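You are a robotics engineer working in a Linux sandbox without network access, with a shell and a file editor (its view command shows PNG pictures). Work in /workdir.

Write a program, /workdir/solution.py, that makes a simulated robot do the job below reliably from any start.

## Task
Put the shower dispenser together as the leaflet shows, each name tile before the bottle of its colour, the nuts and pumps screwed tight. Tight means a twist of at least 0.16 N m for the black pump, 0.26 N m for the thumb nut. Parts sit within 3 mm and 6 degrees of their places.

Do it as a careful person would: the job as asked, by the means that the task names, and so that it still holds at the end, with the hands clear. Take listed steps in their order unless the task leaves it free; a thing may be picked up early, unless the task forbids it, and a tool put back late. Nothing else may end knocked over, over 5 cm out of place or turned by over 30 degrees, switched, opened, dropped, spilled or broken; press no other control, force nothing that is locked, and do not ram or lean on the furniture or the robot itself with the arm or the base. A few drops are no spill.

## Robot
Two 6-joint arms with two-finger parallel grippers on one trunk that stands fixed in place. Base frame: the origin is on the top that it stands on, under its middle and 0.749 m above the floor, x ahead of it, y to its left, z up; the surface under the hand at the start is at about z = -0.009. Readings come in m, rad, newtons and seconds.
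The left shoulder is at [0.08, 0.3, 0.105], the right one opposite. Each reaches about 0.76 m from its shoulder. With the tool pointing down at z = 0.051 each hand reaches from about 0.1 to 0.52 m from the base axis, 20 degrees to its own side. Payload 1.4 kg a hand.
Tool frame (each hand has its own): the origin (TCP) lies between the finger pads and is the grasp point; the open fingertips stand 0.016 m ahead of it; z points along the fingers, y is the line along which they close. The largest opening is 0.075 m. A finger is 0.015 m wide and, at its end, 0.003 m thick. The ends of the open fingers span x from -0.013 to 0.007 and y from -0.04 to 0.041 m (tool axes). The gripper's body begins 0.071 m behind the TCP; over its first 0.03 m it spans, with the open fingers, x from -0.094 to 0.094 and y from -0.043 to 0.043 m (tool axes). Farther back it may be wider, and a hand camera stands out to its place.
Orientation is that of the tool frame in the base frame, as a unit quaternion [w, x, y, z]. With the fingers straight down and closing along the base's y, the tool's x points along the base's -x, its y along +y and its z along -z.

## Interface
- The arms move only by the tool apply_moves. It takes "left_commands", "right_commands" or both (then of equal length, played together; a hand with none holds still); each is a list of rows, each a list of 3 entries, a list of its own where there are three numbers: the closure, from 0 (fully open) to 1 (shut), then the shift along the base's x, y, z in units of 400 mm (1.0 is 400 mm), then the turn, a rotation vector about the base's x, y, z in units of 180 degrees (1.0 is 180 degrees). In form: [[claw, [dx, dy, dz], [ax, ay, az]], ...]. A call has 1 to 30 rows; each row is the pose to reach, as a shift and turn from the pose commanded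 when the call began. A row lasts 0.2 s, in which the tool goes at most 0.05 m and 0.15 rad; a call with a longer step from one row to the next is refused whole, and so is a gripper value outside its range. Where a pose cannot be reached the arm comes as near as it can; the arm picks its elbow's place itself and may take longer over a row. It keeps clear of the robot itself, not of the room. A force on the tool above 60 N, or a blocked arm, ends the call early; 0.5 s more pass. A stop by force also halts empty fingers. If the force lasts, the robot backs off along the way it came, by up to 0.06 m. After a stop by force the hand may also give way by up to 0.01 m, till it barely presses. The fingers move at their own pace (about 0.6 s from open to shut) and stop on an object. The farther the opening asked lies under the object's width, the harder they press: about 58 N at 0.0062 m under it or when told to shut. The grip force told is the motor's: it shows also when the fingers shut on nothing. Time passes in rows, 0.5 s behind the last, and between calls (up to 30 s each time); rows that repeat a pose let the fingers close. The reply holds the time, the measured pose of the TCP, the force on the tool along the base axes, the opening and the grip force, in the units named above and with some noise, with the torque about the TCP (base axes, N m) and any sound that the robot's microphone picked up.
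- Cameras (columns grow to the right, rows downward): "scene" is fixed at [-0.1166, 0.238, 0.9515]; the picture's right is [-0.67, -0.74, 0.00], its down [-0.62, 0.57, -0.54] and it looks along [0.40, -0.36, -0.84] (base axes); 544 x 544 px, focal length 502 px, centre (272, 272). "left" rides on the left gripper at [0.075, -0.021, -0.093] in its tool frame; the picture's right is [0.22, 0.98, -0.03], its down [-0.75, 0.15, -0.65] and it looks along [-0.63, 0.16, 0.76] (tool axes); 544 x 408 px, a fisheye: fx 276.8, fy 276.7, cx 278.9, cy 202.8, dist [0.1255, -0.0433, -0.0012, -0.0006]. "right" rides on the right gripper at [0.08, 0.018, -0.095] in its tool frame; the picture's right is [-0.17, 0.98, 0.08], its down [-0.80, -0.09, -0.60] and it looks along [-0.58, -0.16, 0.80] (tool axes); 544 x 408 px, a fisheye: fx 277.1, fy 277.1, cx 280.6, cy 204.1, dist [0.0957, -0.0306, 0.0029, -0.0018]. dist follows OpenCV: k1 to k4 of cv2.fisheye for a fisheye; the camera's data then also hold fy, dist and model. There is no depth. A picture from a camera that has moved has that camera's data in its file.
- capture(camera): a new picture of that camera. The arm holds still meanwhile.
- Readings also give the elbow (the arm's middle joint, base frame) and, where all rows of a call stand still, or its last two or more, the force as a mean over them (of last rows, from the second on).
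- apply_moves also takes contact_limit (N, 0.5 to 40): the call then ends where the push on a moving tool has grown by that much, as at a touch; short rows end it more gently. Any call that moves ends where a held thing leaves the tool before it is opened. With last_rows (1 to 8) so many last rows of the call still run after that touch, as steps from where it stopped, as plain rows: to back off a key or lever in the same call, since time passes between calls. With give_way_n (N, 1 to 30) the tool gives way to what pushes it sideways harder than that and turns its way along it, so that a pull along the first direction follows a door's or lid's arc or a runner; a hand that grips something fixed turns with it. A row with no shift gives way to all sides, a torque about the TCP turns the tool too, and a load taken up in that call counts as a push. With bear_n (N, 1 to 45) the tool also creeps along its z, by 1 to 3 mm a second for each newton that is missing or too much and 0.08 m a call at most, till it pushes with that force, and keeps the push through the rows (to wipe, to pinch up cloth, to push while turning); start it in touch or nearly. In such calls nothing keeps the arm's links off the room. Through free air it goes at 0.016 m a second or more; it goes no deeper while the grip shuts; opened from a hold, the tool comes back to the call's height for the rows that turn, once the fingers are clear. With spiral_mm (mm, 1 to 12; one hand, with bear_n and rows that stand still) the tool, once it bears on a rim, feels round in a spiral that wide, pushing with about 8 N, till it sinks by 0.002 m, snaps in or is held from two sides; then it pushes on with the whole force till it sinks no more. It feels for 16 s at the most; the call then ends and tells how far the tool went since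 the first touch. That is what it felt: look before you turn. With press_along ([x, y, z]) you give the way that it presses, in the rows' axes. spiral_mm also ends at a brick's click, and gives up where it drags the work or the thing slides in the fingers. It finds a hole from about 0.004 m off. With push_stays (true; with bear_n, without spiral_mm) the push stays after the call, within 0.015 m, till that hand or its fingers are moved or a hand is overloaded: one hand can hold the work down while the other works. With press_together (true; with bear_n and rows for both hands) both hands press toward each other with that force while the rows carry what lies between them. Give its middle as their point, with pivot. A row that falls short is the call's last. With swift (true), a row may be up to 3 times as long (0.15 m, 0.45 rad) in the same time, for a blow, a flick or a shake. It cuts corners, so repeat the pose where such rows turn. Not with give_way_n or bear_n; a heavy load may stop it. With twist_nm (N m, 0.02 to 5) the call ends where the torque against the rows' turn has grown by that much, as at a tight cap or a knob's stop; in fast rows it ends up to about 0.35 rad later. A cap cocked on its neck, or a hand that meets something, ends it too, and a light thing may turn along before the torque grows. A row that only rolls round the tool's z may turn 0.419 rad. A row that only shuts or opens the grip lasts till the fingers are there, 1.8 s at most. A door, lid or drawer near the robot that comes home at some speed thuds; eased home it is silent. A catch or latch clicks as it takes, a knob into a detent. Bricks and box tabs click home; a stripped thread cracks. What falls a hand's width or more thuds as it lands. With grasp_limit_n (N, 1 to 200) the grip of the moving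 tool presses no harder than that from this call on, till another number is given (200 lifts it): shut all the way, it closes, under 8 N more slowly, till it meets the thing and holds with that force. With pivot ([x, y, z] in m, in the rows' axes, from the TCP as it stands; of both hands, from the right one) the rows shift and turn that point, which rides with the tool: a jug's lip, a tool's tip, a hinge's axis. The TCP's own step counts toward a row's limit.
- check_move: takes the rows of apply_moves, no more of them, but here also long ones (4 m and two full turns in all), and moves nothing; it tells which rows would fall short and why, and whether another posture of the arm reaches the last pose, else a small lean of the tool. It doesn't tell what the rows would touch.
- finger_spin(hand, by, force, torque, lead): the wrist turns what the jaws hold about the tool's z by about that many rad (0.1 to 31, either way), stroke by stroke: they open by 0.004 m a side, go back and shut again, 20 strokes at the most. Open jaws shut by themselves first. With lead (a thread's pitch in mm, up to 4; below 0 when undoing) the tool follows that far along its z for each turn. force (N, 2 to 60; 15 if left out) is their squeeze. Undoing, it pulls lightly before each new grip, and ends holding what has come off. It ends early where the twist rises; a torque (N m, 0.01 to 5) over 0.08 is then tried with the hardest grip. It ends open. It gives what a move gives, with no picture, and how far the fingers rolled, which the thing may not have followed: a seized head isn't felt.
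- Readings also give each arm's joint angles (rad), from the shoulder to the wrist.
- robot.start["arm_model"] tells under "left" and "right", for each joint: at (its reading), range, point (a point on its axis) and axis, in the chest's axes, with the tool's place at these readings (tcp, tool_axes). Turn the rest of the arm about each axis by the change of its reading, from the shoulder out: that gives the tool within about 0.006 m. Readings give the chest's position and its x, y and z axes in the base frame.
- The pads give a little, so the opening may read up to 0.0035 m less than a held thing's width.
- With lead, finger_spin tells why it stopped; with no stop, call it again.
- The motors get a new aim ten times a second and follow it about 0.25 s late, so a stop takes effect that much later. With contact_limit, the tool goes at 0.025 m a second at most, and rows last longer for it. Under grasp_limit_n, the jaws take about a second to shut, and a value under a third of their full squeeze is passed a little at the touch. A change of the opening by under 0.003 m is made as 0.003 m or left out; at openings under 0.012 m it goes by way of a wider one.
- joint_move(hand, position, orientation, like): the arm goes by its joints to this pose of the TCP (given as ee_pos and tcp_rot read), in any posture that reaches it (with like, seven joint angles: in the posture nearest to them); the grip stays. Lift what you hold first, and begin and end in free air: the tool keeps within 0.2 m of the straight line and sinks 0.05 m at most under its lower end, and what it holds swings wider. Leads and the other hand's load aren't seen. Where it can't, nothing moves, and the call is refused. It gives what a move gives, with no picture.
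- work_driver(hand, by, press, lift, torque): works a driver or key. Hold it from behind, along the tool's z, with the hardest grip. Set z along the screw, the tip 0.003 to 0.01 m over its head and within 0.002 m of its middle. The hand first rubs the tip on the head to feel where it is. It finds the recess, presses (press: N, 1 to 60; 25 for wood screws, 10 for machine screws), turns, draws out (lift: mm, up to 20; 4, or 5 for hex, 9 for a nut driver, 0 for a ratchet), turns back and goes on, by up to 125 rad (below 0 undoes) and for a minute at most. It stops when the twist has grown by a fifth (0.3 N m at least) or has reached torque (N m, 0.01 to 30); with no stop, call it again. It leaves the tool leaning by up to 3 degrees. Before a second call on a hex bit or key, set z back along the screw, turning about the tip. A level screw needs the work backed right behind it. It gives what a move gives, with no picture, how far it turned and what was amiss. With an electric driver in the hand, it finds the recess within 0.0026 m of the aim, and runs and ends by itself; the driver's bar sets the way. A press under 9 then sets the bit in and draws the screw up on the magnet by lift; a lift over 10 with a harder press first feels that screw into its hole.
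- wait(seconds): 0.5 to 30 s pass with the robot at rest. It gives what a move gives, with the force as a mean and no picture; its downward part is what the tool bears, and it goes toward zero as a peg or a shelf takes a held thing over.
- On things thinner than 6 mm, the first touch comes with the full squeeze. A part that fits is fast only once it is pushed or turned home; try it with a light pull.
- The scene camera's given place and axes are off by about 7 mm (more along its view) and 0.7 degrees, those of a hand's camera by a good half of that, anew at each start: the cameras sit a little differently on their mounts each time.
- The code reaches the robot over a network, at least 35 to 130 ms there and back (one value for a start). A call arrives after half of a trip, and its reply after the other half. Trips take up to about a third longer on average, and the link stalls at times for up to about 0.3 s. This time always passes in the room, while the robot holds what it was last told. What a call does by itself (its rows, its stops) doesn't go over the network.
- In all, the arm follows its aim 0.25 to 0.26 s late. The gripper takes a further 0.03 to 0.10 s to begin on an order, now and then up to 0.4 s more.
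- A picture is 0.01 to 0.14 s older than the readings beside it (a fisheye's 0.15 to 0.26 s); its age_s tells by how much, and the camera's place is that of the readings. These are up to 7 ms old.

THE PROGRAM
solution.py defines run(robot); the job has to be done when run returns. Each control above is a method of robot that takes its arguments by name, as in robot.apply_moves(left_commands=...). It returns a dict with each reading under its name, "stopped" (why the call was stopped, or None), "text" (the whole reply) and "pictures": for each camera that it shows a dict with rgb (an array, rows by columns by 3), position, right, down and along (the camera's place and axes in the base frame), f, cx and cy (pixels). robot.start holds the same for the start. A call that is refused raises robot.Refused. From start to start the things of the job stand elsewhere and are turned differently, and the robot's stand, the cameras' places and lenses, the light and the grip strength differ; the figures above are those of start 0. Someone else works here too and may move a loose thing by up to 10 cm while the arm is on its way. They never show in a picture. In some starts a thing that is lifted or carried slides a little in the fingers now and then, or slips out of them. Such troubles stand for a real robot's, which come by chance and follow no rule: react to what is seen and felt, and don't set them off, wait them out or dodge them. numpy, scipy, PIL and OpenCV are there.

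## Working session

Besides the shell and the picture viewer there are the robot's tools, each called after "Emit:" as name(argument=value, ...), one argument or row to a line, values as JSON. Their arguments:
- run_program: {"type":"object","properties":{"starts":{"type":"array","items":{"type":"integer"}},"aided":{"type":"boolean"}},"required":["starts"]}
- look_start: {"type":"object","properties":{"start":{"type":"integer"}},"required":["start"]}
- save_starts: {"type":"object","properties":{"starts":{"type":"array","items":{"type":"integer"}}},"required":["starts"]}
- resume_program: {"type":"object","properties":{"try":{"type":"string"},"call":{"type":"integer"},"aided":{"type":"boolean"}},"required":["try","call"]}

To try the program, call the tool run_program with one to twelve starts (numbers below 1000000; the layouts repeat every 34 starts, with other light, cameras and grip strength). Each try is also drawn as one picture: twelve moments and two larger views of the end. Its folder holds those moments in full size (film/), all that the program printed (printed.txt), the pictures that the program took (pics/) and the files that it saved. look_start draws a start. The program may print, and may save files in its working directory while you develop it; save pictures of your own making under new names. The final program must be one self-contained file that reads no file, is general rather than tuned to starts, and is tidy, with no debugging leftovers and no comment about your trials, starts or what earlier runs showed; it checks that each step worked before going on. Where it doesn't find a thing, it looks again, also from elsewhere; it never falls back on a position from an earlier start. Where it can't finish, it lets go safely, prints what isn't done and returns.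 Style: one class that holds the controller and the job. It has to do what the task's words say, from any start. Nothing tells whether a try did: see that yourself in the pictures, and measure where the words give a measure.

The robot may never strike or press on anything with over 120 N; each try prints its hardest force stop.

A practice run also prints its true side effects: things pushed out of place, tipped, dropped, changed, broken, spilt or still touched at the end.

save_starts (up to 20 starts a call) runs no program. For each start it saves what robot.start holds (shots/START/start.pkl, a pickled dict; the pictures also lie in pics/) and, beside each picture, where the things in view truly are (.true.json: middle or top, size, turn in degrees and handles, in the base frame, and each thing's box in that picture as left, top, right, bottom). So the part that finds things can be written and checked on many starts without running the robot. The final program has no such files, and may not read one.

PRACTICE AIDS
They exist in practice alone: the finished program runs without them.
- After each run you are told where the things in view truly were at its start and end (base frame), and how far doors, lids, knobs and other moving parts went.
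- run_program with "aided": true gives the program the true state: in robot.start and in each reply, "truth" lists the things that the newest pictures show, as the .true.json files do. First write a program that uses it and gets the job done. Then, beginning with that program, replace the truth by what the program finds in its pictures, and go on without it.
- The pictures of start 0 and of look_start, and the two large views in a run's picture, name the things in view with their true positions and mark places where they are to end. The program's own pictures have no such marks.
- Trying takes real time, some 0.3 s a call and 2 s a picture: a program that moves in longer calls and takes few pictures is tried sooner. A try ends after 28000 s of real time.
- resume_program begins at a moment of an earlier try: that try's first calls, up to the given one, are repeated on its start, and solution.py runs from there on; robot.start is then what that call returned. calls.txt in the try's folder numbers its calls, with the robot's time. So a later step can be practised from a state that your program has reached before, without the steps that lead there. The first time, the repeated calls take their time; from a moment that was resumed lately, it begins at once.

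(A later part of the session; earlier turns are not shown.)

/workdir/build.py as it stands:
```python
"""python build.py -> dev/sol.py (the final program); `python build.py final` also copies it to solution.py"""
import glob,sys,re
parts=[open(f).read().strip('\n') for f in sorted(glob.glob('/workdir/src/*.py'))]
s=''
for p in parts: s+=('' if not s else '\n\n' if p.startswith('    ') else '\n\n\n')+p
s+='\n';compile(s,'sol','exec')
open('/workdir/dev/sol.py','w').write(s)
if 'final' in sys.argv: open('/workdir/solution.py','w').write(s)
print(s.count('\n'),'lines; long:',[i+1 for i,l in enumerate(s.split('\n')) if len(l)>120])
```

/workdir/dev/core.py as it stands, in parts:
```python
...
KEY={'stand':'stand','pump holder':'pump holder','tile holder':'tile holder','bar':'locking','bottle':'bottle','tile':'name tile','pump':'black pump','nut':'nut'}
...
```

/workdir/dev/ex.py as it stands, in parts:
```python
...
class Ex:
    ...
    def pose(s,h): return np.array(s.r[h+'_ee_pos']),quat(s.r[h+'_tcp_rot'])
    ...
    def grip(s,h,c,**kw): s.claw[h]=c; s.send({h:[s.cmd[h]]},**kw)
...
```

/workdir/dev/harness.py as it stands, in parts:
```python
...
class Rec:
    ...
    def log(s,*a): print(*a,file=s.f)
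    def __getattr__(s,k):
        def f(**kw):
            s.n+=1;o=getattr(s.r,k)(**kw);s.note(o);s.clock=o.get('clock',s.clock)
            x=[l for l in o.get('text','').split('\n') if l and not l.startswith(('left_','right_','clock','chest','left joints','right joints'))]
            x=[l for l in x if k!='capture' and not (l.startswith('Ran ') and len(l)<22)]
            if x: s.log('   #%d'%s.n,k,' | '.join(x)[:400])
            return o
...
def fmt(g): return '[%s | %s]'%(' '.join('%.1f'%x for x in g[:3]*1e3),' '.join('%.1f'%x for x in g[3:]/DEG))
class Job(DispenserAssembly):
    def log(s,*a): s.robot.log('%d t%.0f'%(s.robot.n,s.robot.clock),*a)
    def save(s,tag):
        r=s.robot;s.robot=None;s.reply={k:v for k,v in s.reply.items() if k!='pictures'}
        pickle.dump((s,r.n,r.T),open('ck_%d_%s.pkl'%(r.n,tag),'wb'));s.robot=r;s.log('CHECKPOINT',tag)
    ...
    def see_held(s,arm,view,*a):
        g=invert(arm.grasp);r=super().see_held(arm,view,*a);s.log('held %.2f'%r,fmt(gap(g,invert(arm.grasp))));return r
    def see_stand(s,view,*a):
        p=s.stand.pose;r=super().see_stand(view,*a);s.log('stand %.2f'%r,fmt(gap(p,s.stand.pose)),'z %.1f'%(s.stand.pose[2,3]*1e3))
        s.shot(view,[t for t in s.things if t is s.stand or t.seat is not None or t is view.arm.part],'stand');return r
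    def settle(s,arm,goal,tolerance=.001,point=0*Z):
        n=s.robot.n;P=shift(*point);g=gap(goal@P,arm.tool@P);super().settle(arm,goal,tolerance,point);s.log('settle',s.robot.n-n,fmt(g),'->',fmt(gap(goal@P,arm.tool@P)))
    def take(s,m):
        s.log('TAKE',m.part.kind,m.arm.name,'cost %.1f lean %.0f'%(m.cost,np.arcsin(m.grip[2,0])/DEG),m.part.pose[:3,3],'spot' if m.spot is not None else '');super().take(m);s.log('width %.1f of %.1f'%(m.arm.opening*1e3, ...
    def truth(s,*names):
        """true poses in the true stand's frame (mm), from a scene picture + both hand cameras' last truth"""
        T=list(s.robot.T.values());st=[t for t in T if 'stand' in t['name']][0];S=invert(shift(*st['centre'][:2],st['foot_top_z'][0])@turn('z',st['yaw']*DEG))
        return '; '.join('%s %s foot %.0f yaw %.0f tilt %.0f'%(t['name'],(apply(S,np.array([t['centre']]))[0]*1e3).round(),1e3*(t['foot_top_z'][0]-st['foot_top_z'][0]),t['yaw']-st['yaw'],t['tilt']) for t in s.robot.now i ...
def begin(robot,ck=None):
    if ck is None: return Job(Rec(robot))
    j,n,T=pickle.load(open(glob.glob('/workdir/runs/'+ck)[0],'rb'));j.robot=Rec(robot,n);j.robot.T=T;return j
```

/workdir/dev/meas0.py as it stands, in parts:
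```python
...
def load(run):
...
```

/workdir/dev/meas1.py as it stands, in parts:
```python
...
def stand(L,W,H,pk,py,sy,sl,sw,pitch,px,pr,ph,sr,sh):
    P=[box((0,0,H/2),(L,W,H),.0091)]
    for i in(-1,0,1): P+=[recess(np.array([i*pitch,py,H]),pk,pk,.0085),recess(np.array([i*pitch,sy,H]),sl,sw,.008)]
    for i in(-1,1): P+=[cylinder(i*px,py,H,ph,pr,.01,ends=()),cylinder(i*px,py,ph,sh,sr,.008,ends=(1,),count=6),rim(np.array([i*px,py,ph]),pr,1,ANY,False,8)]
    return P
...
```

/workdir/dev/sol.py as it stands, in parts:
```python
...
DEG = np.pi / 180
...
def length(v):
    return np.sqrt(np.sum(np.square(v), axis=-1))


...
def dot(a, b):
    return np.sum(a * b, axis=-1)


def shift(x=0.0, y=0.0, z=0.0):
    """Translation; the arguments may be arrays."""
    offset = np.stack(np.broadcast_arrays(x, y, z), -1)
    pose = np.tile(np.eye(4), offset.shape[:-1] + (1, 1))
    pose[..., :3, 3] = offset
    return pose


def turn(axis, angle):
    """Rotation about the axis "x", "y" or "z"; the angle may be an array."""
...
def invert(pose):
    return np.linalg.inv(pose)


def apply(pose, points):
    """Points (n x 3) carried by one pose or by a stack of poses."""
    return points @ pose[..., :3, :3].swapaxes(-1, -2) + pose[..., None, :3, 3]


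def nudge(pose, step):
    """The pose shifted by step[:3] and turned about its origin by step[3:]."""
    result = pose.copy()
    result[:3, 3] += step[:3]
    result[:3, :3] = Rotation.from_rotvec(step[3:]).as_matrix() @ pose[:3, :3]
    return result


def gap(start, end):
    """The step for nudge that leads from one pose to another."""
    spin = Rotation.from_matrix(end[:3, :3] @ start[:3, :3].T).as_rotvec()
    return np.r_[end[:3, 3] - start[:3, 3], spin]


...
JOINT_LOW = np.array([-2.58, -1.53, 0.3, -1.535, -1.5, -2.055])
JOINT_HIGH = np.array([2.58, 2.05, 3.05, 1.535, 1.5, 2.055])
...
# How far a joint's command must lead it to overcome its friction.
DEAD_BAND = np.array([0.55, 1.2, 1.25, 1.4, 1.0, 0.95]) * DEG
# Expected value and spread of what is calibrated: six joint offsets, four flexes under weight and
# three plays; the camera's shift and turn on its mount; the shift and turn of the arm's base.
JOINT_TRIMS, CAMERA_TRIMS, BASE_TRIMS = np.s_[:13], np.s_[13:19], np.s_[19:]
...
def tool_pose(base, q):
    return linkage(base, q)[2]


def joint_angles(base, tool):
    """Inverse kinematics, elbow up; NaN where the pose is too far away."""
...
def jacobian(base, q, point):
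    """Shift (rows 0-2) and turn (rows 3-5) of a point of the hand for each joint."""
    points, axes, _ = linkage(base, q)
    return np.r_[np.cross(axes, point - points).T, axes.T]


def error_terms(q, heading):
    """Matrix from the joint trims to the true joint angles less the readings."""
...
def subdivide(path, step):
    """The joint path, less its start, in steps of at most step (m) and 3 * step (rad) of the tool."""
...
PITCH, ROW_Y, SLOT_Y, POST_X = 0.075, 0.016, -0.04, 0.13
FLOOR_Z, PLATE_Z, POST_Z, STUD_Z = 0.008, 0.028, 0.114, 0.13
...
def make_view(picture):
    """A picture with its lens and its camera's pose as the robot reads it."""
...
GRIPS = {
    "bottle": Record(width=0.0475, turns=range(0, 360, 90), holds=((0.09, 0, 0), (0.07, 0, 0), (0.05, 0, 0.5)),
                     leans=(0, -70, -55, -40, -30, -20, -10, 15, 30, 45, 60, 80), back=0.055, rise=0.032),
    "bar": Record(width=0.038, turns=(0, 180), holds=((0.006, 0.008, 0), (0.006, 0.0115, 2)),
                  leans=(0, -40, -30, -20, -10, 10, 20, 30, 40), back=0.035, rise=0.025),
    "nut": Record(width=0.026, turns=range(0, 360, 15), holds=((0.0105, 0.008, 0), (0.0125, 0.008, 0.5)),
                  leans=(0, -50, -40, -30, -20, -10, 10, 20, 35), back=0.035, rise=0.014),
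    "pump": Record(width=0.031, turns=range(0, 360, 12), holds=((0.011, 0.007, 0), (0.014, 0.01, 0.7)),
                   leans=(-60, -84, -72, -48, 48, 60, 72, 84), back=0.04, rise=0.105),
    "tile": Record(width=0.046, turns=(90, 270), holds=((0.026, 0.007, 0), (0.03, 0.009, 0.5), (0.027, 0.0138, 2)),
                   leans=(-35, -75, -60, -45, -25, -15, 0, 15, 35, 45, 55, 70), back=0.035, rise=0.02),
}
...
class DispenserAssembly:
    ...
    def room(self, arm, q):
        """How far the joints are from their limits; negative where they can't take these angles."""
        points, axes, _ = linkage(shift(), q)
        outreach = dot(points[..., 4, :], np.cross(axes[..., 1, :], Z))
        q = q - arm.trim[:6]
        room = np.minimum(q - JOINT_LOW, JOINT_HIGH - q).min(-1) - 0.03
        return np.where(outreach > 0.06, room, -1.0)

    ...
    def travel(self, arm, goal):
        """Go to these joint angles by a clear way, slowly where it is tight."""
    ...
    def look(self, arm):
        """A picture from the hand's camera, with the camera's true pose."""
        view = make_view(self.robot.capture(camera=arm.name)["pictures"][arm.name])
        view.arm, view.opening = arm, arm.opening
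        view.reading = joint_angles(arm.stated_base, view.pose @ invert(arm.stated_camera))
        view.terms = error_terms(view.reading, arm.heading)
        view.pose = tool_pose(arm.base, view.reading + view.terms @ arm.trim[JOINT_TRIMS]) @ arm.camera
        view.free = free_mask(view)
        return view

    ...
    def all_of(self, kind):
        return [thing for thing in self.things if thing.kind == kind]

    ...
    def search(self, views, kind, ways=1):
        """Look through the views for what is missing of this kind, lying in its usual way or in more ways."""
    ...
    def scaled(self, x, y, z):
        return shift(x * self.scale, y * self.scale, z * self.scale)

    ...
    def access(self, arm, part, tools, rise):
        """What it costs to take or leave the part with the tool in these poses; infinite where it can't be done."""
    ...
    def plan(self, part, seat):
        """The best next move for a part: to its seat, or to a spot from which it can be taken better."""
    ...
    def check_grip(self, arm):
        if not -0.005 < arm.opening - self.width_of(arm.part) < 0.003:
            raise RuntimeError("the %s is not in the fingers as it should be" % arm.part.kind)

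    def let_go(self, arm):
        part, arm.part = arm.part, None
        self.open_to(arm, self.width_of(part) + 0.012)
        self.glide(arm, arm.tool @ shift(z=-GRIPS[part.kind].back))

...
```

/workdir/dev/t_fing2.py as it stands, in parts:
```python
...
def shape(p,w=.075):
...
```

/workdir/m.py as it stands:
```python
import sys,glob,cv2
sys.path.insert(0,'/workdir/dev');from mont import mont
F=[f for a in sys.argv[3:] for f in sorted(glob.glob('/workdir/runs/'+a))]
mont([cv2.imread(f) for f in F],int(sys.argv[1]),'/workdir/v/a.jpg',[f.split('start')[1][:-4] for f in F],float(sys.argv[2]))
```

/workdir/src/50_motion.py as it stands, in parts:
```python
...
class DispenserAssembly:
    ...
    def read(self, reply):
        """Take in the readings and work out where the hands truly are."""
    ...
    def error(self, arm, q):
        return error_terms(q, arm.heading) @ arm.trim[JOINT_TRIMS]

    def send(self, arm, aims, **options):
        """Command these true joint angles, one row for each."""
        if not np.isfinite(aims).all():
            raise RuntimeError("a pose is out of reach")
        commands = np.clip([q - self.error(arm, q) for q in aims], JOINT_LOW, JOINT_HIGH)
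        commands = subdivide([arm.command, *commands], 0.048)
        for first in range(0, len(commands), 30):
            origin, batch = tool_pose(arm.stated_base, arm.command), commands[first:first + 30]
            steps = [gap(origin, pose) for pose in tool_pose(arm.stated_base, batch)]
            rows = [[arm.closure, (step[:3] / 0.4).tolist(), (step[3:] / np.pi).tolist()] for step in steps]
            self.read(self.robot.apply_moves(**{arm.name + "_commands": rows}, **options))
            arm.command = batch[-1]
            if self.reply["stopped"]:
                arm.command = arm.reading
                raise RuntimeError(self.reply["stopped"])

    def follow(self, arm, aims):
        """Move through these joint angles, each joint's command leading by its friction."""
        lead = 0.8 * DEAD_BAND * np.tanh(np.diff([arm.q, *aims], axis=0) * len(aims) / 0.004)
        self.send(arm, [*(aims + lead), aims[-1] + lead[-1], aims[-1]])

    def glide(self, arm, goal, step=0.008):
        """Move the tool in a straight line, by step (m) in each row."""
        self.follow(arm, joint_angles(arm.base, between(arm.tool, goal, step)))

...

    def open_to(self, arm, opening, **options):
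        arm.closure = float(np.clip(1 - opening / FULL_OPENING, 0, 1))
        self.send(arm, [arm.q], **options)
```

```bash
cd /workdir && cat > dev/ed.py <<'E'
def sub(f,a,b):
    f='/workdir/src/'+f+'.py' if '/' not in f else f
    s=open(f).read();assert s.count(a)==1,(f,a,s.count(a));open(f,'w').write(s.replace(a,b))
def meth(f,name,new):
    """replace a method or function by new text"""
    import re
    f='/workdir/src/'+f+'.py' if '/' not in f else f
    s=open(f).read();m=re.search(r'^( *)def %s\('%name,s,re.M);assert m,name
    e=re.search(r'^ {0,%d}\S'%len(m.group(1)),s[m.end():].split('\n',1)[1],re.M)
    end=len(s) if not e else s.index('\n',m.end())+1+e.start()
    old=s[m.start():end];tail=old[len(old.rstrip('\n')):]
    open(f,'w').write(s[:m.start()]+(new.strip('\n')+tail if new else '')+s[end:])
E
cd dev && python - <<'E'
from ed import *
sub('10_arm','''# Expected value and spread''','''STIFFNESS = np.array([80, 80, 80, 40, 10, 10])
JOINT_SETS = np.array(list(itertools.product((0, 1), repeat=6))[1:])
# Expected value and spread''')
sub('60_seeing','''        view.arm, view.opening = arm, arm.opening
        view.reading = joint_angles(arm.stated_base, view.pose @ invert(arm.stated_camera))
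        view.terms = error_terms(view.reading, arm.heading)
        view.pose = tool_pose(arm.base, view.reading + view.terms @ arm.trim[JOINT_TRIMS]) @ arm.camera
''','''        view.arm, view.opening, view.reading, view.pose = arm, arm.opening, arm.reading, arm.tool @ arm.camera
        view.terms = error_terms(arm.reading, arm.heading)
''')
meth('50_motion','settle','''
    def settle(self, arm, goal, tolerance=0.001, point=0 * Z, lever=0.03):
        """Coax a few joints at a time through their friction until this point of the tool is where it should be.

        Turns count as at the given lever; what the shoulder alone can make good counts little.
        """
        gain, goal = np.full((2, 6), 1.1), goal @ shift(*point)
        effect = jacobian(arm.base, arm.q, goal[:3, 3])
        weights = np.diag([1, 1, 0.25, 0.02, 0.02, lever])
        weights[:2, 2] = -effect[:2, 1] / effect[2, 1]
        choices = weights @ effect * JOINT_SETS[:, None]
        for _ in range(16):
            miss = weights @ gap(arm.tool @ shift(*point), goal)
            if length(miss) < tolerance:
                return
            steps = np.linalg.pinv(choices) @ miss * JOINT_SETS
            left = np.c_[dot(choices, steps[:, None]) - miss, 0.0015 * length(choices)]
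            step, start = steps[length(left).argmin()], arm.q
            way = (step > 0).astype(int), range(6)
            self.send(arm, [start + 2 * step + np.sign(step) * gain[way] * DEAD_BAND, start + step])
            done = (arm.q - start) * step / (step ** 2 + 1e-12)
            self.trace.append((step, gain[way], arm.q - start))
            gain[way] += (0.15 * (done < 0.4) - 0.12 * (done > 1.4)) * (step != 0)
''')
E
cd .. && python build.py && sed -i "s/def settle(s,arm,goal,tolerance=.001,point=0\*Z):/def settle(s,arm,goal,tolerance=.001,point=0*Z,*a):/; s/super().settle(arm,goal,tolerance,point);/super().settle(arm,goal,tolerance,point,*a);/" dev/harness.py && cat > solution.py <<'E'
import sys
sys.path.insert(0,'/workdir/dev')
from harness import *
def run(robot):
    j=begin(robot,'011_start0/ck_139*');a=j.arms[1];np.set_printoptions(precision=2);j.trace=[]
    j.glide(a,shift(z=.03)@a.tool);T=a.tool.copy()
    for i in range(30):
        g=nudge(T,j.random.normal(size=6)*[.003,.003,.003,.01,.01,.01])
        j.settle(a,g,.0005,invert(a.grasp)[:3,3] if i%2 else 0*Z)
        if i%5==0:
            j.follow(a,subdivide([a.q,a.q+[0,-.2,0,0,0,0]],.04));p=make_view(j.robot.capture(camera='right')['pictures']['right']).pose
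            j.log('cam',fmt(gap(p,tool_pose(a.stated_base,a.reading)@a.stated_camera)));j.glide(a,T);j.log('glide',fmt(gap(T,a.tool)))
    pickle.dump(j.trace,open('d.pkl','wb'))
E
```

```text
1316 lines; long: []
```

Emit:
resume_program(
  try="011_start0",
  call=139,
  aided=true,
)

```text
start 0: the program ran to its end; ended at 512 s after 236 calls; force stops 0; side effects: dsp bottle is still touched; picture: runs/014_start0/film.png
truly, at the start (base frame, m): orange bottle middle [0.406, 0.202, 0.062], turned 49.0 degrees; orange name tile middle [0.264, 0.168, 0.015], turned -93.0 degrees; cream bottle middle [0.109, -0.017, 0.062], turned -9.0 degrees; cream name tile middle [0.26, 0.088, 0.015], turned -93.0 degrees; teal bottle middle [0.442, -0.17, 0.062], turned -24.0 degrees; teal name tile middle [0.257, 0.007, 0.015], turned 87.0 degrees; locking bar middle [0.185, -0.17, 0.007], turned 92.0 degrees; black pump middle [0.107, -0.559, 0.012], turned -120.0 degrees; black pump middle [0.198, -0.595, 0.004], turned -37.0 degrees; black pump middle [0.455, -0.367, 0.01], turned 59.0 degrees; thumb nut middle [0.085, -0.492, -0.001], turned 129.0 degrees; thumb nut middle [0.176, -0.577, -0.001], turned -165.0 degrees; dispenser stand middle [0.326, -0.236, 0.061], turned -88.0 degrees; tile holder middle [0.26, 0.088, -0.001], turned -93.0 degrees; pump holder middle [0.382, -0.567, 0.104], turned -57.0 degrees; bar rest middle [0.185, -0.17, -0.003], turned -95.0 degrees
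truly, at the end (base frame, m): orange bottle middle [0.406, 0.202, 0.062], turned 49.0 degrees; orange name tile middle [0.264, 0.168, 0.015], turned -93.0 degrees; cream bottle middle [0.109, -0.017, 0.062], turned -9.0 degrees; cream name tile middle [0.26, 0.088, 0.015], turned -93.0 degrees; teal bottle middle [0.349, -0.321, 0.123], turned -179.0 degrees; teal name tile middle [0.257, 0.007, 0.015], turned 87.0 degrees; locking bar middle [0.185, -0.17, 0.007], turned 92.0 degrees; black pump middle [0.107, -0.559, 0.012], turned -120.0 degrees; black pump middle [0.455, -0.367, 0.01], turned 59.0 degrees; thumb nut middle [0.085, -0.492, -0.001], turned 129.0 degrees; thumb nut middle [0.176, -0.577, -0.001], turned -165.0 degrees; dispenser stand middle [0.326, -0.236, 0.061], turned -88.0 degrees; pump holder middle [0.382, -0.567, 0.104], turned -57.0 degrees; bar rest middle [0.185, -0.17, -0.003], turned -95.0 degrees; leaflet middle [0.626, -0.12, 0.119], turned -84.0 degrees; tile holder middle [0.26, 0.088, -0.001], turned -93.0 degrees
```

```bash
cd /workdir && cat runs/014_start0/log.txt | cut -c1-200; python - <<'E'
import pickle,numpy as np
T=pickle.load(open('/workdir/runs/014_start0/d.pkl','rb'))
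S,G,D=map(np.array,zip(*T))
for i in range(6):
    k=S[:,i]!=0;print(i,'idle rms %.1f'%(D[~k,i].std()*1e3),' '.join('%.0f/%.2f:%.0f'%(s*1e3,g,d*1e3) for s,g,d in sorted(zip(S[k,i],G[k,i],D[k,i]))[::3]))
E
```

```text
150 t290 settle 10 [3.9 9.7 5.3 | 0.3 0.2 0.2] -> [-0.0 0.0 -1.2 | 0.2 0.4 -0.1]
152 t291 cam [0.5 0.0 -0.0 | -0.1 -0.1 -0.0]
153 t293 glide [-1.5 -1.4 -2.3 | -0.1 0.4 -0.1]
169 t309 settle 16 [0.8 -1.3 -1.7 | -0.8 -0.6 0.4] -> [0.2 0.1 -0.4 | 0.5 -0.8 0.5]
173 t313 settle 4 [1.0 -5.1 2.9 | 0.9 -0.1 0.4] -> [-0.0 -0.1 -0.6 | 0.1 0.5 -0.2]
189 t328 settle 16 [0.9 0.4 -0.5 | -0.1 0.4 -0.1] -> [0.0 0.4 0.2 | -0.0 -0.0 -0.7]
196 t335 settle 7 [-1.5 6.6 -9.3 | 0.0 -0.3 -1.0] -> [-0.1 0.2 -0.1 | 0.4 0.3 -0.1]
204 t342 settle 8 [-1.0 -0.4 11.5 | 0.5 1.0 -1.6] -> [-0.3 0.2 -0.4 | 0.4 -0.1 -0.5]
206 t344 cam [-0.0 0.1 -0.4 | -0.1 -0.0 -0.0]
207 t346 glide [-0.6 -0.2 -1.9 | 0.3 0.5 0.0]
211 t350 settle 4 [4.5 -0.4 1.1 | 0.8 -0.4 0.6] -> [0.3 0.0 -0.2 | 1.0 -0.2 0.1]
218 t357 settle 7 [-5.3 0.5 0.6 | 0.9 0.1 -0.1] -> [0.4 -0.1 0.5 | 0.7 0.1 0.3]
222 t361 settle 4 [-3.6 -2.0 -5.7 | 0.4 0.1 -0.3] -> [0.2 -0.2 0.4 | 0.5 0.5 0.2]
233 t371 settle 11 [-2.5 3.2 2.2 | -0.7 2.4 0.4] -> [0.1 0.2 -0.3 | -0.8 0.3 -0.0]
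236 t374 settle 3 [2.6 -0.8 1.5 | -0.3 -0.7 -0.6] -> [0.3 -0.3 -0.4 | -0.1 0.4 -0.1]
238 t375 cam [0.2 0.1 0.2 | -0.1 -0.1 0.0]
239 t378 glide [-0.8 -0.0 -2.6 | 0.2 0.4 -0.1]
249 t387 settle 10 [-7.1 4.8 -0.6 | 0.1 0.3 0.9] -> [-0.3 -0.0 -1.0 | 0.1 0.1 -0.3]
252 t390 settle 3 [5.6 -6.8 -2.0 | 0.2 0.1 -1.4] -> [-0.2 0.4 0.1 | -0.5 0.2 0.0]
257 t395 settle 5 [1.0 5.1 -3.2 | -0.7 0.5 -0.7] -> [-0.2 0.3 -0.4 | -0.7 0.4 -0.3]
273 t410 settle 16 [-3.5 -3.6 -0.8 | -0.6 -0.4 0.7] -> [-0.1 0.3 -0.5 | 0.6 -1.0 -0.4]
278 t415 settle 5 [6.3 -1.5 -0.2 | 1.1 -0.0 -1.1] -> [0.1 0.2 -0.0 | 0.0 0.1 0.6]
280 t417 cam [0.0 0.3 -0.7 | -0.1 -0.0 -0.0]
281 t419 glide [-2.5 0.7 -0.4 | -0.3 0.5 0.2]
282 t420 settle 1 [-4.4 0.1 -4.5 | -0.8 1.3 -1.0] -> [-0.2 0.1 0.2 | -0.8 -0.6 -0.1]
290 t428 settle 8 [5.2 0.9 10.6 | 0.1 -1.7 1.7] -> [-0.0 0.2 -0.1 | -0.0 0.2 0.6]
303 t441 settle 13 [-3.8 1.6 -9.2 | -0.5 1.0 0.3] -> [-0.0 0.2 -0.1 | -1.1 -0.4 -0.3]
307 t444 settle 4 [2.0 -2.6 -0.0 | -1.7 -0.4 -1.3] -> [0.1 -0.4 -0.1 | -0.7 0.2 -0.2]
312 t449 settle 5 [1.4 -5.0 3.1 | 0.3 -0.8 -0.1] -> [0.3 0.1 -0.9 | -0.1 0.3 0.3]
314 t451 cam [-0.0 0.0 -0.1 | -0.1 -0.0 -0.1]
315 t453 glide [-2.2 0.9 -1.6 | -0.4 0.8 0.3]
321 t459 settle 6 [-9.8 0.4 -6.7 | 0.1 1.7 1.1] -> [-0.3 0.0 0.1 | -0.1 -0.5 -0.4]
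326 t464 settle 5 [2.5 -0.0 12.6 | 0.6 -1.0 -1.4] -> [-0.1 -0.2 0.2 | 0.6 -0.2 -0.1]
331 t468 settle 5 [2.7 3.4 -6.3 | -0.2 -0.1 0.1] -> [-0.3 0.1 -1.1 | 0.2 -0.4 -0.0]
336 t473 settle 5 [-0.3 -2.0 -1.9 | 0.2 -0.4 -0.1] -> [0.2 -0.1 -0.7 | -0.2 -0.8 0.1]
349 t486 settle 13 [0.7 -3.0 1.1 | -0.5 -1.3 0.2] -> [-0.1 0.2 -0.7 | 0.2 -0.9 0.3]
351 t487 cam [0.2 0.1 0.0 | -0.1 -0.2 0.0]
352 t490 glide [-2.1 0.3 -1.2 | -0.1 0.3 0.3]
357 t494 settle 5 [-1.8 1.7 0.8 | -0.0 0.4 -0.4] -> [-0.2 0.3 -0.2 | -0.6 0.5 -0.0]
363 t500 settle 6 [-4.8 2.0 0.1 | -0.3 -0.1 -0.2] -> [-0.4 -0.3 -0.7 | -0.5 0.1 -0.1]
371 t508 settle 8 [6.8 3.4 -0.7 | -0.8 1.7 1.4] -> [0.1 0.2 -0.5 | -0.8 -0.3 0.1]
375 t512 settle 4 [-4.7 -1.1 -1.0 | -0.6 -0.6 0.3] -> [-0.3 -0.3 -0.8 | -0.4 -0.7 0.2]
0 idle rms 0.6 -35/1.10:-43 -17/1.10:-16 -12/1.10:-10 -12/1.10:-8 -8/1.10:-6 -5/1.10:-3 -2/1.40:0 -2/1.10:0 -2/1.85:0 2/1.10:-0 7/1.10:9 18/1.10:21 28/1.10:40
1 idle rms 0.3 -49/1.10:-65 -26/1.10:-24 -23/1.10:-23 -16/1.10:-16 -14/1.10:-16 -13/1.10:-9 -10/1.10:-6 -7/1.25:-5 -6/1.25:-1 -6/1.25:-0 -6/1.25:0 -5/1.25:0 -5/1.10:-0 -5/1.25:0 -5/1.55:0 -4/1.10:0 -4/1.40:-4 -4/1.55:-2 -4/1.10:-0 -4/1.55:-0 -3/1.10:0 -3/1.55:-2 -3/1.10:0 -3/1.25:0 -3/1.55:0 -3/1.10:-0 -3/1.40:-0 -3/1.55:0 -3/1.25:0 -2/1.25:-0 -2/1.10:-0 -2/1.10:-0 -2/1.25:0 -2/1.10:0 -2/2.00:-5 -2/1.10:0 -0/1.10:0 -0/1.55:0 -0/2.00:-7 2/1.25:4 2/1.10:2 2/1.25:2 2/1.10:3 3/0.98:3 4/1.10:2 5/1.10:5 6/1.10:7 8/1.10:12 13/1.10:17 18/1.10:32 23/1.10:35
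2 idle rms 0.5 -41/1.10:-49 -35/1.10:-47 -28/1.10:-44 -24/1.10:-38 -18/1.10:-24 -17/1.10:-23 -13/1.10:-22 -12/1.10:-7 -10/0.98:-7 -8/1.10:-5 -6/1.25:-7 -5/1.25:-3 -5/1.13:-1 -4/1.28:0 -4/1.13:0 5/1.10:12 7/0.86:10 11/0.98:21 14/1.10:24 15/1.10:21 20/0.98:36 25/1.10:41 50/1.10:71
3 idle rms 0.7 -73/1.10:-73 -38/1.10:-31 -17/1.10:-12 -6/1.10:-2 -5/1.25:-0 -4/1.25:-2 -4/1.10:0 -4/1.55:-4 -3/1.55:-2 -2/1.25:0 4/1.10:2 9/1.10:9 11/1.10:9 22/1.10:20
4 idle rms 0.5 -21/1.10:-19 -12/1.10:-9 -5/1.10:-2 -4/1.10:-0 -3/1.25:-3 -3/1.25:0 -3/1.25:-1 -2/1.10:-0 -2/1.25:0 -2/1.10:0 -2/1.25:0 -2/1.40:-2 -1/1.70:-3 1/1.40:-0 2/1.10:0 2/1.10:1 2/1.10:1 2/1.55:2 2/1.40:0 2/1.25:0 3/1.40:0 3/1.25:0 3/1.40:0 3/1.10:-0 3/1.25:0 3/1.10:0 3/1.25:1 4/1.10:2 4/1.55:2 4/1.25:3 5/1.25:0 6/1.25:3 8/1.10:2 10/1.25:9 16/1.10:12
5 idle rms 0.8 -45/1.10:-48 -27/1.10:-26 -18/1.10:-17 -13/1.10:-13 -11/1.10:-5 -10/1.10:-6 -9/1.10:-4 -7/1.10:-2 -6/1.10:-4 -6/1.10:-5 -5/1.25:-2 -5/1.10:0 -4/1.25:-1 -4/1.10:-2 -3/1.25:-2 -2/1.10:0 -2/1.55:-1 -2/1.10:-1 -1/1.25:0 1/1.28:3 2/1.25:2 2/1.10:0 3/1.10:3 4/1.10:2 4/1.10:2 5/1.10:2 6/1.10:5 7/1.10:7 9/1.10:10 10/1.10:11 14/1.10:12 32/1.10:34
```

```bash
cd /workdir/dev && python - <<'E'
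from ed import *
sub('10_arm','[0.55, 1.2, 1.25, 1.4, 1.0, 0.95]','[0.6, 1.2, 1.05, 1.35, 1.0, 0.95]')
sub('50_motion','np.full((2, 6), 1.1)','np.full((2, 6), 1.35)')
sub('50_motion','start + 2 * step + ','start + 1.4 * step + ')
sub('50_motion','''            self.trace.append((step, gain[way], arm.q - start))
''','')
sub('50_motion','''        commands = np.clip([q - self.error(arm, q) for q in aims], JOINT_LOW, JOINT_HIGH)
''','''        commands = np.clip([q - self.error(arm, q) - self.sag(arm, q) for q in aims], JOINT_LOW, JOINT_HIGH)
''')
sub('50_motion','''    def send(self''','''    def sag(self, arm, q):
        """How far the joints give under the part that the hand holds."""
        weight = GRIPS[arm.part.kind].weight if arm.part else 0.0
        return -weight * jacobian(arm.base, q, tool_pose(arm.base, q)[:3, 3])[2] / STIFFNESS

    def send(self''')
sub('50_motion','''    def open_to(self''','''    def dip(self, arm, depth):
        """Lower or raise the hand by the shoulder alone, which keeps its aim."""
        angle = -depth / jacobian(arm.base, arm.q, arm.tool[:3, 3])[2, 1]
        self.follow(arm, arm.q + np.outer(np.linspace(0, angle, 5)[1:], np.eye(6)[1]))

    def open_to(self''')
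sub('45_grips','back=0.055, rise=0.032)','back=0.055, rise=0.032,\n                     weight=2.0, mouths=(0.02,), lever=0.024)')
sub('45_grips','back=0.035, rise=0.025)','back=0.035, rise=0.034,\n                  weight=1.5, mouths=(0.022, 0.012), lever=0.09)')
sub('45_grips','back=0.035, rise=0.014)','back=0.035, rise=0.018,\n                  weight=0.3, mouths=(0.01,), lever=0.0)')
sub('45_grips','back=0.04, rise=0.105)','back=0.04, rise=0.105,\n                   weight=0.2, mouths=(0.095,), lever=0.0)')
sub('45_grips','back=0.035, rise=0.02)','back=0.035, rise=0.02,\n                   weight=0.1, mouths=(0.01,), lever=0.03)')
meth('70_handling','line_up','''
    def height_over(self, arm, seat):
        """How high the held part is over its seat, after a look at both."""
        self.check_grip(arm)
        view = self.look(arm)
        self.see_held(arm, view)
        self.see_stand(view)
        return (invert(self.stand.pose @ seat) @ arm.part.pose)[2, 3]

    def bring(self, arm, seat):
        """Carry the part over its seat; gives the seat, turned to suit the grip."""
        part, spec = arm.part, GRIPS[arm.part.kind]
        seats, rise = seat @ turn("z", np.array(spec.turns) * DEG - spec.turns[0] * DEG), spec.rise * self.scale
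        seat = seats[self.access(arm, part, self.stand.pose @ seats @ arm.grasp, rise).argmin()]
        self.travel(arm, joint_angles(arm.base, self.stand.pose @ seat @ shift(z=rise) @ arm.grasp))
        return seat

    def hover(self, arm, seat, height, tolerance):
        """Hold the part where a dip by this height brings it to the seat."""
        goal, tip = self.stand.pose @ seat @ arm.grasp, apply(invert(arm.grasp), arm.part.shape.low * Z)[0]
        q = joint_angles(arm.base, goal)
        q[1] += height / jacobian(arm.base, q, goal[:3, 3])[2, 1]
        self.settle(arm, tool_pose(arm.base, q), tolerance, tip, GRIPS[arm.part.kind].lever)

    def enter(self, arm, seat, mouth):
        """Get the part past the mouth at this height over its seat: aim by sight, dip, and try again if it sticks."""
        height = self.height_over(arm, seat)
        for attempt in range(12):
            aim = seat @ shift(*self.random.normal(size=2) * min(attempt, 6) * 0.00015, mouth)
            for clear, tolerance in ((0.005, 0.001), (0.003, 0.0005)):
                self.hover(arm, aim, clear, tolerance)
                height = self.height_over(arm, seat)
            self.dip(arm, height - mouth + 0.008)
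            height = self.height_over(arm, seat)
            if height < mouth - 0.003:
                return
            self.dip(arm, height - mouth - 0.005)
        raise RuntimeError("the %s does not go in" % arm.part.kind)
''')
sub('/workdir/dev/harness.py','''    def take(s,m):''','''    def height_over(s,arm,seat):
        r=super().height_over(arm,seat);s.log('OVER',fmt(gap(seat,invert(s.stand.pose)@arm.part.pose)),s.reply[arm.name+'_contact_force'],s.truth(KEY[arm.part.kind]) if s.robot.T else '');return r
    def take(s,m):''')
sub('/workdir/dev/harness.py',"('left_','right_','clock'","('left_','right_','clock'")
E
cd .. && python build.py && cat > solution.py <<'E'
import sys
sys.path.insert(0,'/workdir/dev')
from harness import *
def run(robot):
    j=begin(robot,'011_start1/ck_199*');np.set_printoptions(precision=3)
    j.log([(t.kind,t.seat is not None) for t in j.things],j.scale)
    bar=j.all_of('bar')[0];seat=j.scaled(0,ROW_Y,POST_Z+.004);m=j.plan(bar,j.stand.pose@seat);a=m.arm
    j.take(m);seat=j.bring(a,seat);j.save('bar')
    j.enter(a,seat,.022*j.scale);j.save('barin')
    j.glide(a,j.stand.pose@seat@shift(z=-.003)@a.grasp,.004);h=j.height_over(a,seat)
    if h<.003:
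        j.let_go(a);bar.seat=j.scaled(0,ROW_Y,POST_Z);j.see_stand(j.look(a));j.log(j.truth('bar','bottle'));j.save('bardone')
E
```

```text
1354 lines; long: []
```

Emit:
resume_program(
  try="011_start1",
  call=199,
  aided=true,
)

```text
start 1: the program ran to its end; ended at 423 s after 21 calls; force stops 0; side effects: the hand isn't clear of dsp bottle; picture: runs/015_start1/film.png
truly, at the start (base frame, m): orange bottle middle [0.548, 0.301, 0.058], turned 127.0 degrees; orange name tile middle [0.304, 0.329, 0.014], turned 58.0 degrees; cream bottle middle [0.407, -0.017, 0.058], turned 25.0 degrees; cream name tile middle [0.264, 0.264, 0.014], turned 58.0 degrees; teal bottle middle [0.153, 0.199, 0.058], turned 147.0 degrees; teal name tile middle [0.345, 0.393, 0.014], turned 58.0 degrees; locking bar middle [0.145, -0.005, 0.008], turned 84.0 degrees; black pump middle [0.293, -0.344, 0.013], turned -178.0 degrees; black pump middle [0.34, -0.464, 0.013], turned -91.0 degrees; black pump middle [0.187, -0.368, 0.018], turned -75.0 degrees; thumb nut middle [0.152, -0.327, -0.002], turned 18.0 degrees; thumb nut middle [0.539, -0.293, -0.002], turned -42.0 degrees; pump holder middle [0.295, -0.285, 0.041], turned -57.0 degrees; tile holder middle [0.304, 0.329, -0.001], turned -122.0 degrees; dispenser stand middle [0.281, 0.005, 0.057], turned -96.0 degrees; leaflet middle [0.616, -0.016, 0.116], turned -91.0 degrees
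truly, at the end (base frame, m): orange bottle middle [0.305, 0.079, 0.066], turned -6.0 degrees; orange name tile middle [0.304, 0.329, 0.014], turned 58.0 degrees; cream bottle middle [0.296, 0.003, 0.066], turned -6.0 degrees; cream name tile middle [0.264, 0.264, 0.014], turned 58.0 degrees; teal bottle middle [0.288, -0.072, 0.066], turned 174.0 degrees; teal name tile middle [0.345, 0.393, 0.014], turned 58.0 degrees; locking bar middle [0.297, 0.003, 0.109], turned 84.0 degrees; black pump middle [0.293, -0.344, 0.013], turned -178.0 degrees; black pump middle [0.34, -0.464, 0.013], turned -91.0 degrees; black pump middle [0.187, -0.368, 0.018], turned -75.0 degrees; thumb nut middle [0.152, -0.327, -0.002], turned 18.0 degrees; thumb nut middle [0.539, -0.293, -0.002], turned -42.0 degrees; dispenser stand middle [0.281, 0.005, 0.057], turned -96.0 degrees; bar rest middle [0.15, -0.004, -0.002], turned -90.0 degrees; pump holder middle [0.295, -0.285, 0.041], turned -57.0 degrees; leaflet middle [0.616, -0.016, 0.116], turned -91.0 degrees
```

```bash
cd /workdir && cat runs/015_start1/log.txt | cut -c1-200; python m.py 3 0.75 '015*/o_*'
```

```text
199 t0 [('robot', False), ('robot', False), ('robot', False), ('robot', False), ('stand', False), ('walls', False), ('leaflet', False), ('pump holder', False), ('tile holder', False), ('bar', False), 
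199 t0 TAKE bar left cost 2.6 lean -20 [ 0.138 -0.003  0.014] 
202 t401 refit bar 0.70 [1.7 0.0 -0.4 | 0.0 0.1 0.0]
202 t401 settle 0 [1.0 2.5 0.7 | 0.2 -0.3 0.7] -> [1.0 2.5 0.7 | 0.2 -0.3 0.7]
204 t405 settle 1 [1.9 0.4 1.7 | 0.2 -0.3 0.1] -> [0.9 -0.1 0.4 | 0.2 0.1 0.0]
206 t407 width 38.0 of 38.4
207 t411 CHECKPOINT bar
208 t411 held 0.54 [2.0 0.4 1.9 | -0.0 0.7 -0.0]
208 t411 stand 0.86 [0.9 -0.8 -0.3 | -0.0 -0.1 0.2] z -0.2
208 t411 OVER [-3.7 -1.6 32.5 | 0.2 1.0 0.3] [-2.2, 2.5, -3.4] locking bar [ -3.  15. 153.] foot 149 yaw 180 tilt 0 || stand [0.281, 0.005, 0.057] -96.0
211 t415 settle 3 [-0.8 3.5 5.3 | 1.6 0.2 0.3] -> [0.1 0.8 -1.3 | 0.7 -0.1 -0.0]
212 t415 held 0.56 [-0.4 0.4 1.1 | 0.1 -0.5 0.1]
212 t415 stand 0.86 [0.2 0.4 -0.2 | 0.0 -0.0 0.0] z -0.4
212 t415 OVER [0.1 -0.1 25.3 | 0.5 -0.4 -0.2] [0.1, -0.4, -1.1] locking bar [  0.  16. 147.] foot 142 yaw 179 tilt 1 || stand [0.281, 0.005, 0.057] -96.0
212 t415 settle 0 [0.1 -0.2 0.0 | -0.0 -0.2 -0.2] -> [0.1 -0.2 0.0 | -0.0 -0.2 -0.2]
213 t415 held 0.55 [0.0 -0.0 -0.1 | 0.1 0.0 -0.0]
213 t415 stand 0.86 [-0.0 -0.0 -0.1 | 0.0 -0.0 -0.0] z -0.4
213 t415 OVER [-0.1 -0.1 25.4 | 0.4 -0.4 -0.2] [0.1, -0.4, -1.1] locking bar [  0.  16. 147.] foot 142 yaw 179 tilt 1 || stand [0.281, 0.005, 0.057] -96.0
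215 t417 held 0.59 [0.5 0.1 -0.2 | 0.1 -0.1 0.0]
215 t417 stand 0.85 [-0.1 0.5 0.1 | -0.0 -0.0 0.0] z -0.3
215 t417 OVER [0.1 0.5 15.6 | -0.8 0.6 -0.2] [-1.2, 1.4, -1.6] locking bar [  1.  16. 137.] foot 132 yaw 179 tilt 1 || stand [0.281, 0.005, 0.057] -96.0
215 t417 CHECKPOINT barin
217 t419 held 0.62 [-0.3 -0.1 0.5 | 0.1 -0.6 -0.1]
217 t419 stand 0.85 [-0.0 0.2 -0.4 | 0.0 -0.0 0.0] z -0.7
217 t419 OVER [0.1 0.4 -3.3 | -0.7 -0.1 0.1] [2.4, -2.6, 1.8] locking bar [  0.  16. 118.] foot 115 yaw 180 tilt 0 || stand [0.281, 0.005, 0.057] -96.0
220 t423 stand 0.84 [0.0 0.3 0.5 | -0.0 0.0 0.1] z -0.2
220 t423 orange bottle [-76.  16.  75.] foot 8 yaw 90 tilt 0; cream bottle [ 0. 15. 75.] foot 8 yaw 90 tilt 0; teal bottle [76. 15. 75.] foot 8 yaw 270 tilt 0; locking bar [  0.  16. 118.] foot 115 ya
220 t423 CHECKPOINT bardone
```

View /workdir/v/a.jpg

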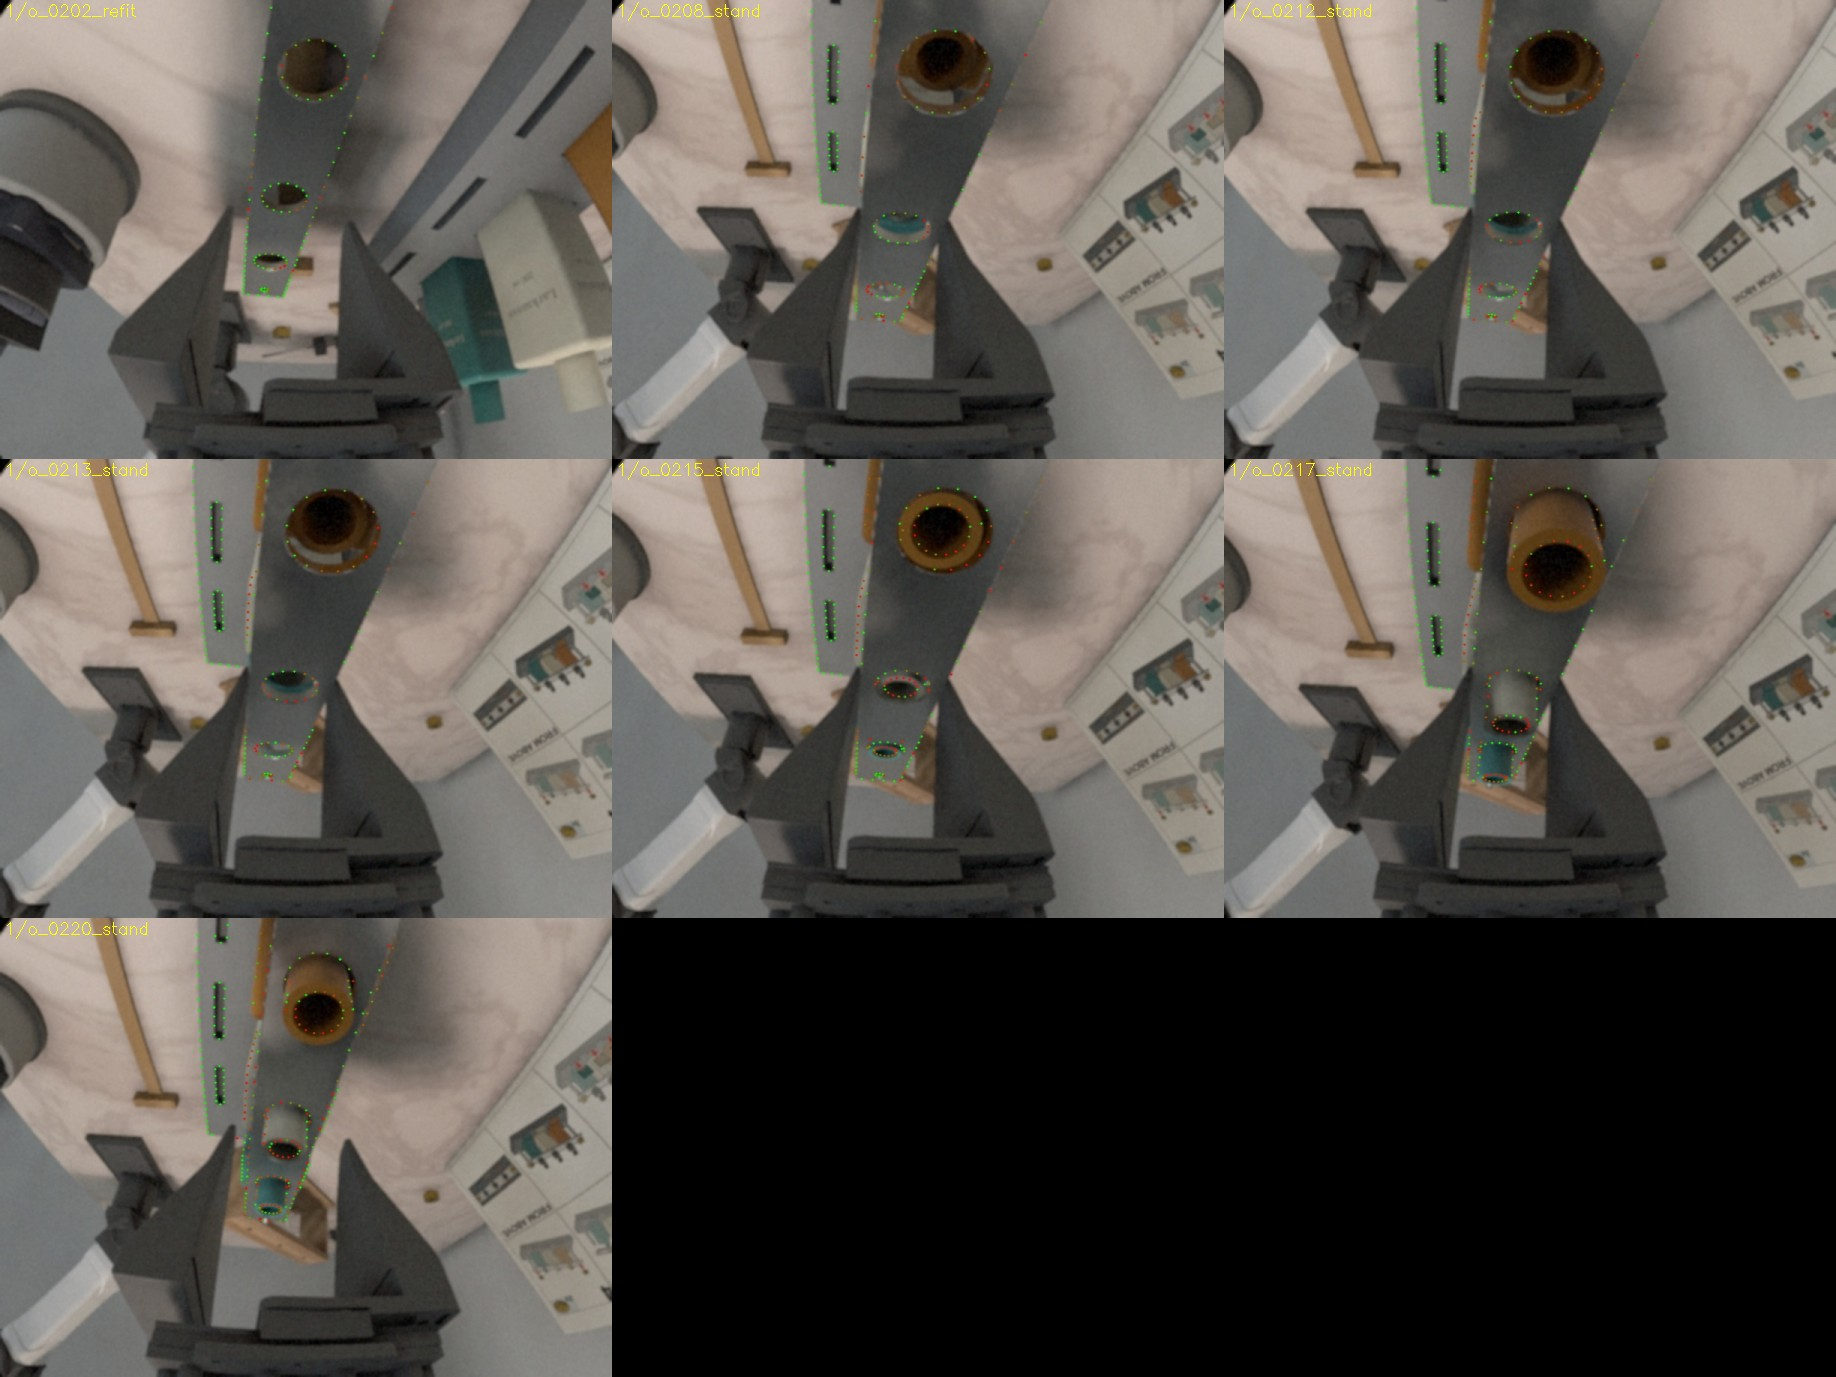

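```bash
cd /workdir
cat > solution.py <<'E'
import sys
sys.path.insert(0,'/workdir/dev')
from harness import *
def run(robot):
    j=begin(robot,'015_start1/ck_220*');np.set_printoptions(precision=3)
    nut=j.all_of('nut')[0];seat=j.scaled(POST_X,ROW_Y,POST_Z+BAR_Z);m=j.plan(nut,j.stand.pose@seat);a=m.arm
    j.take(m);seat=j.bring(a,seat);j.save('nut')
    j.height_over(a,seat)
    for c,t in((.005,.001),(.003,.0005)):
        j.hover(a,seat@shift(z=.01),c,t);h=j.height_over(a,seat)
    j.save('hover')
    for i in range(3):
        j.dip(a,.006);j.height_over(a,seat)
    j.save('on')
    S=j.stand.pose@seat
    A=np.arange(-180,180,10)*DEG
    q=joint_angles(a.base,S@turn('z',A)@invert(S)@a.tool);j.log(j.room(a,q).round(2),a.q)
E
```

```text
(no output)
```

Emit:
resume_program(
  try="015_start1",
  call=220,
  aided=true,
)

```text
start 1: the program ran to its end; ended at 478 s after 44 calls; force stops 0; side effects: dsp nut is still touched; picture: runs/016_start1/film.png
truly, at the start (base frame, m): orange bottle middle [0.548, 0.301, 0.058], turned 127.0 degrees; orange name tile middle [0.304, 0.329, 0.014], turned 58.0 degrees; cream bottle middle [0.407, -0.017, 0.058], turned 25.0 degrees; cream name tile middle [0.264, 0.264, 0.014], turned 58.0 degrees; teal bottle middle [0.153, 0.199, 0.058], turned 147.0 degrees; teal name tile middle [0.345, 0.393, 0.014], turned 58.0 degrees; locking bar middle [0.145, -0.005, 0.008], turned 84.0 degrees; black pump middle [0.293, -0.344, 0.013], turned -178.0 degrees; black pump middle [0.34, -0.464, 0.013], turned -91.0 degrees; black pump middle [0.187, -0.368, 0.018], turned -75.0 degrees; thumb nut middle [0.152, -0.327, -0.002], turned 18.0 degrees; thumb nut middle [0.539, -0.293, -0.002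], turned -42.0 degrees; pump holder middle [0.295, -0.285, 0.041], turned -57.0 degrees; tile holder middle [0.304, 0.329, -0.001], turned -122.0 degrees; dispenser stand middle [0.281, 0.005, 0.057], turned -96.0 degrees; leaflet middle [0.616, -0.016, 0.116], turned -91.0 degrees
truly, at the end (base frame, m): orange bottle middle [0.305, 0.079, 0.066], turned -7.0 degrees; orange name tile middle [0.304, 0.329, 0.014], turned 58.0 degrees; cream bottle middle [0.296, 0.003, 0.066], turned -6.0 degrees; cream name tile middle [0.264, 0.264, 0.014], turned 58.0 degrees; teal bottle middle [0.288, -0.072, 0.066], turned 174.0 degrees; teal name tile middle [0.345, 0.393, 0.014], turned 58.0 degrees; locking bar middle [0.297, 0.003, 0.132], turned 82.0 degrees; black pump middle [0.293, -0.344, 0.013], turned -178.0 degrees; black pump middle [0.34, -0.464, 0.013], turned -91.0 degrees; black pump middle [0.187, -0.368, 0.018], turned -75.0 degrees; thumb nut middle [0.152, -0.327, -0.002], turned 18.0 degrees; thumb nut middle [0.279, -0.128, 0.136], turned 21.0 degrees; pump holder middle [0.295, -0.285, 0.041], turned -57.0 degrees; dispenser stand middle [0.281, 0.005, 0.057], turned -96.0 degrees; bar rest middle [0.15, -0.004, -0.002], turned -90.0 degrees; tile holder middle [0.304, 0.329, -0.001], turned -122.0 degrees
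```

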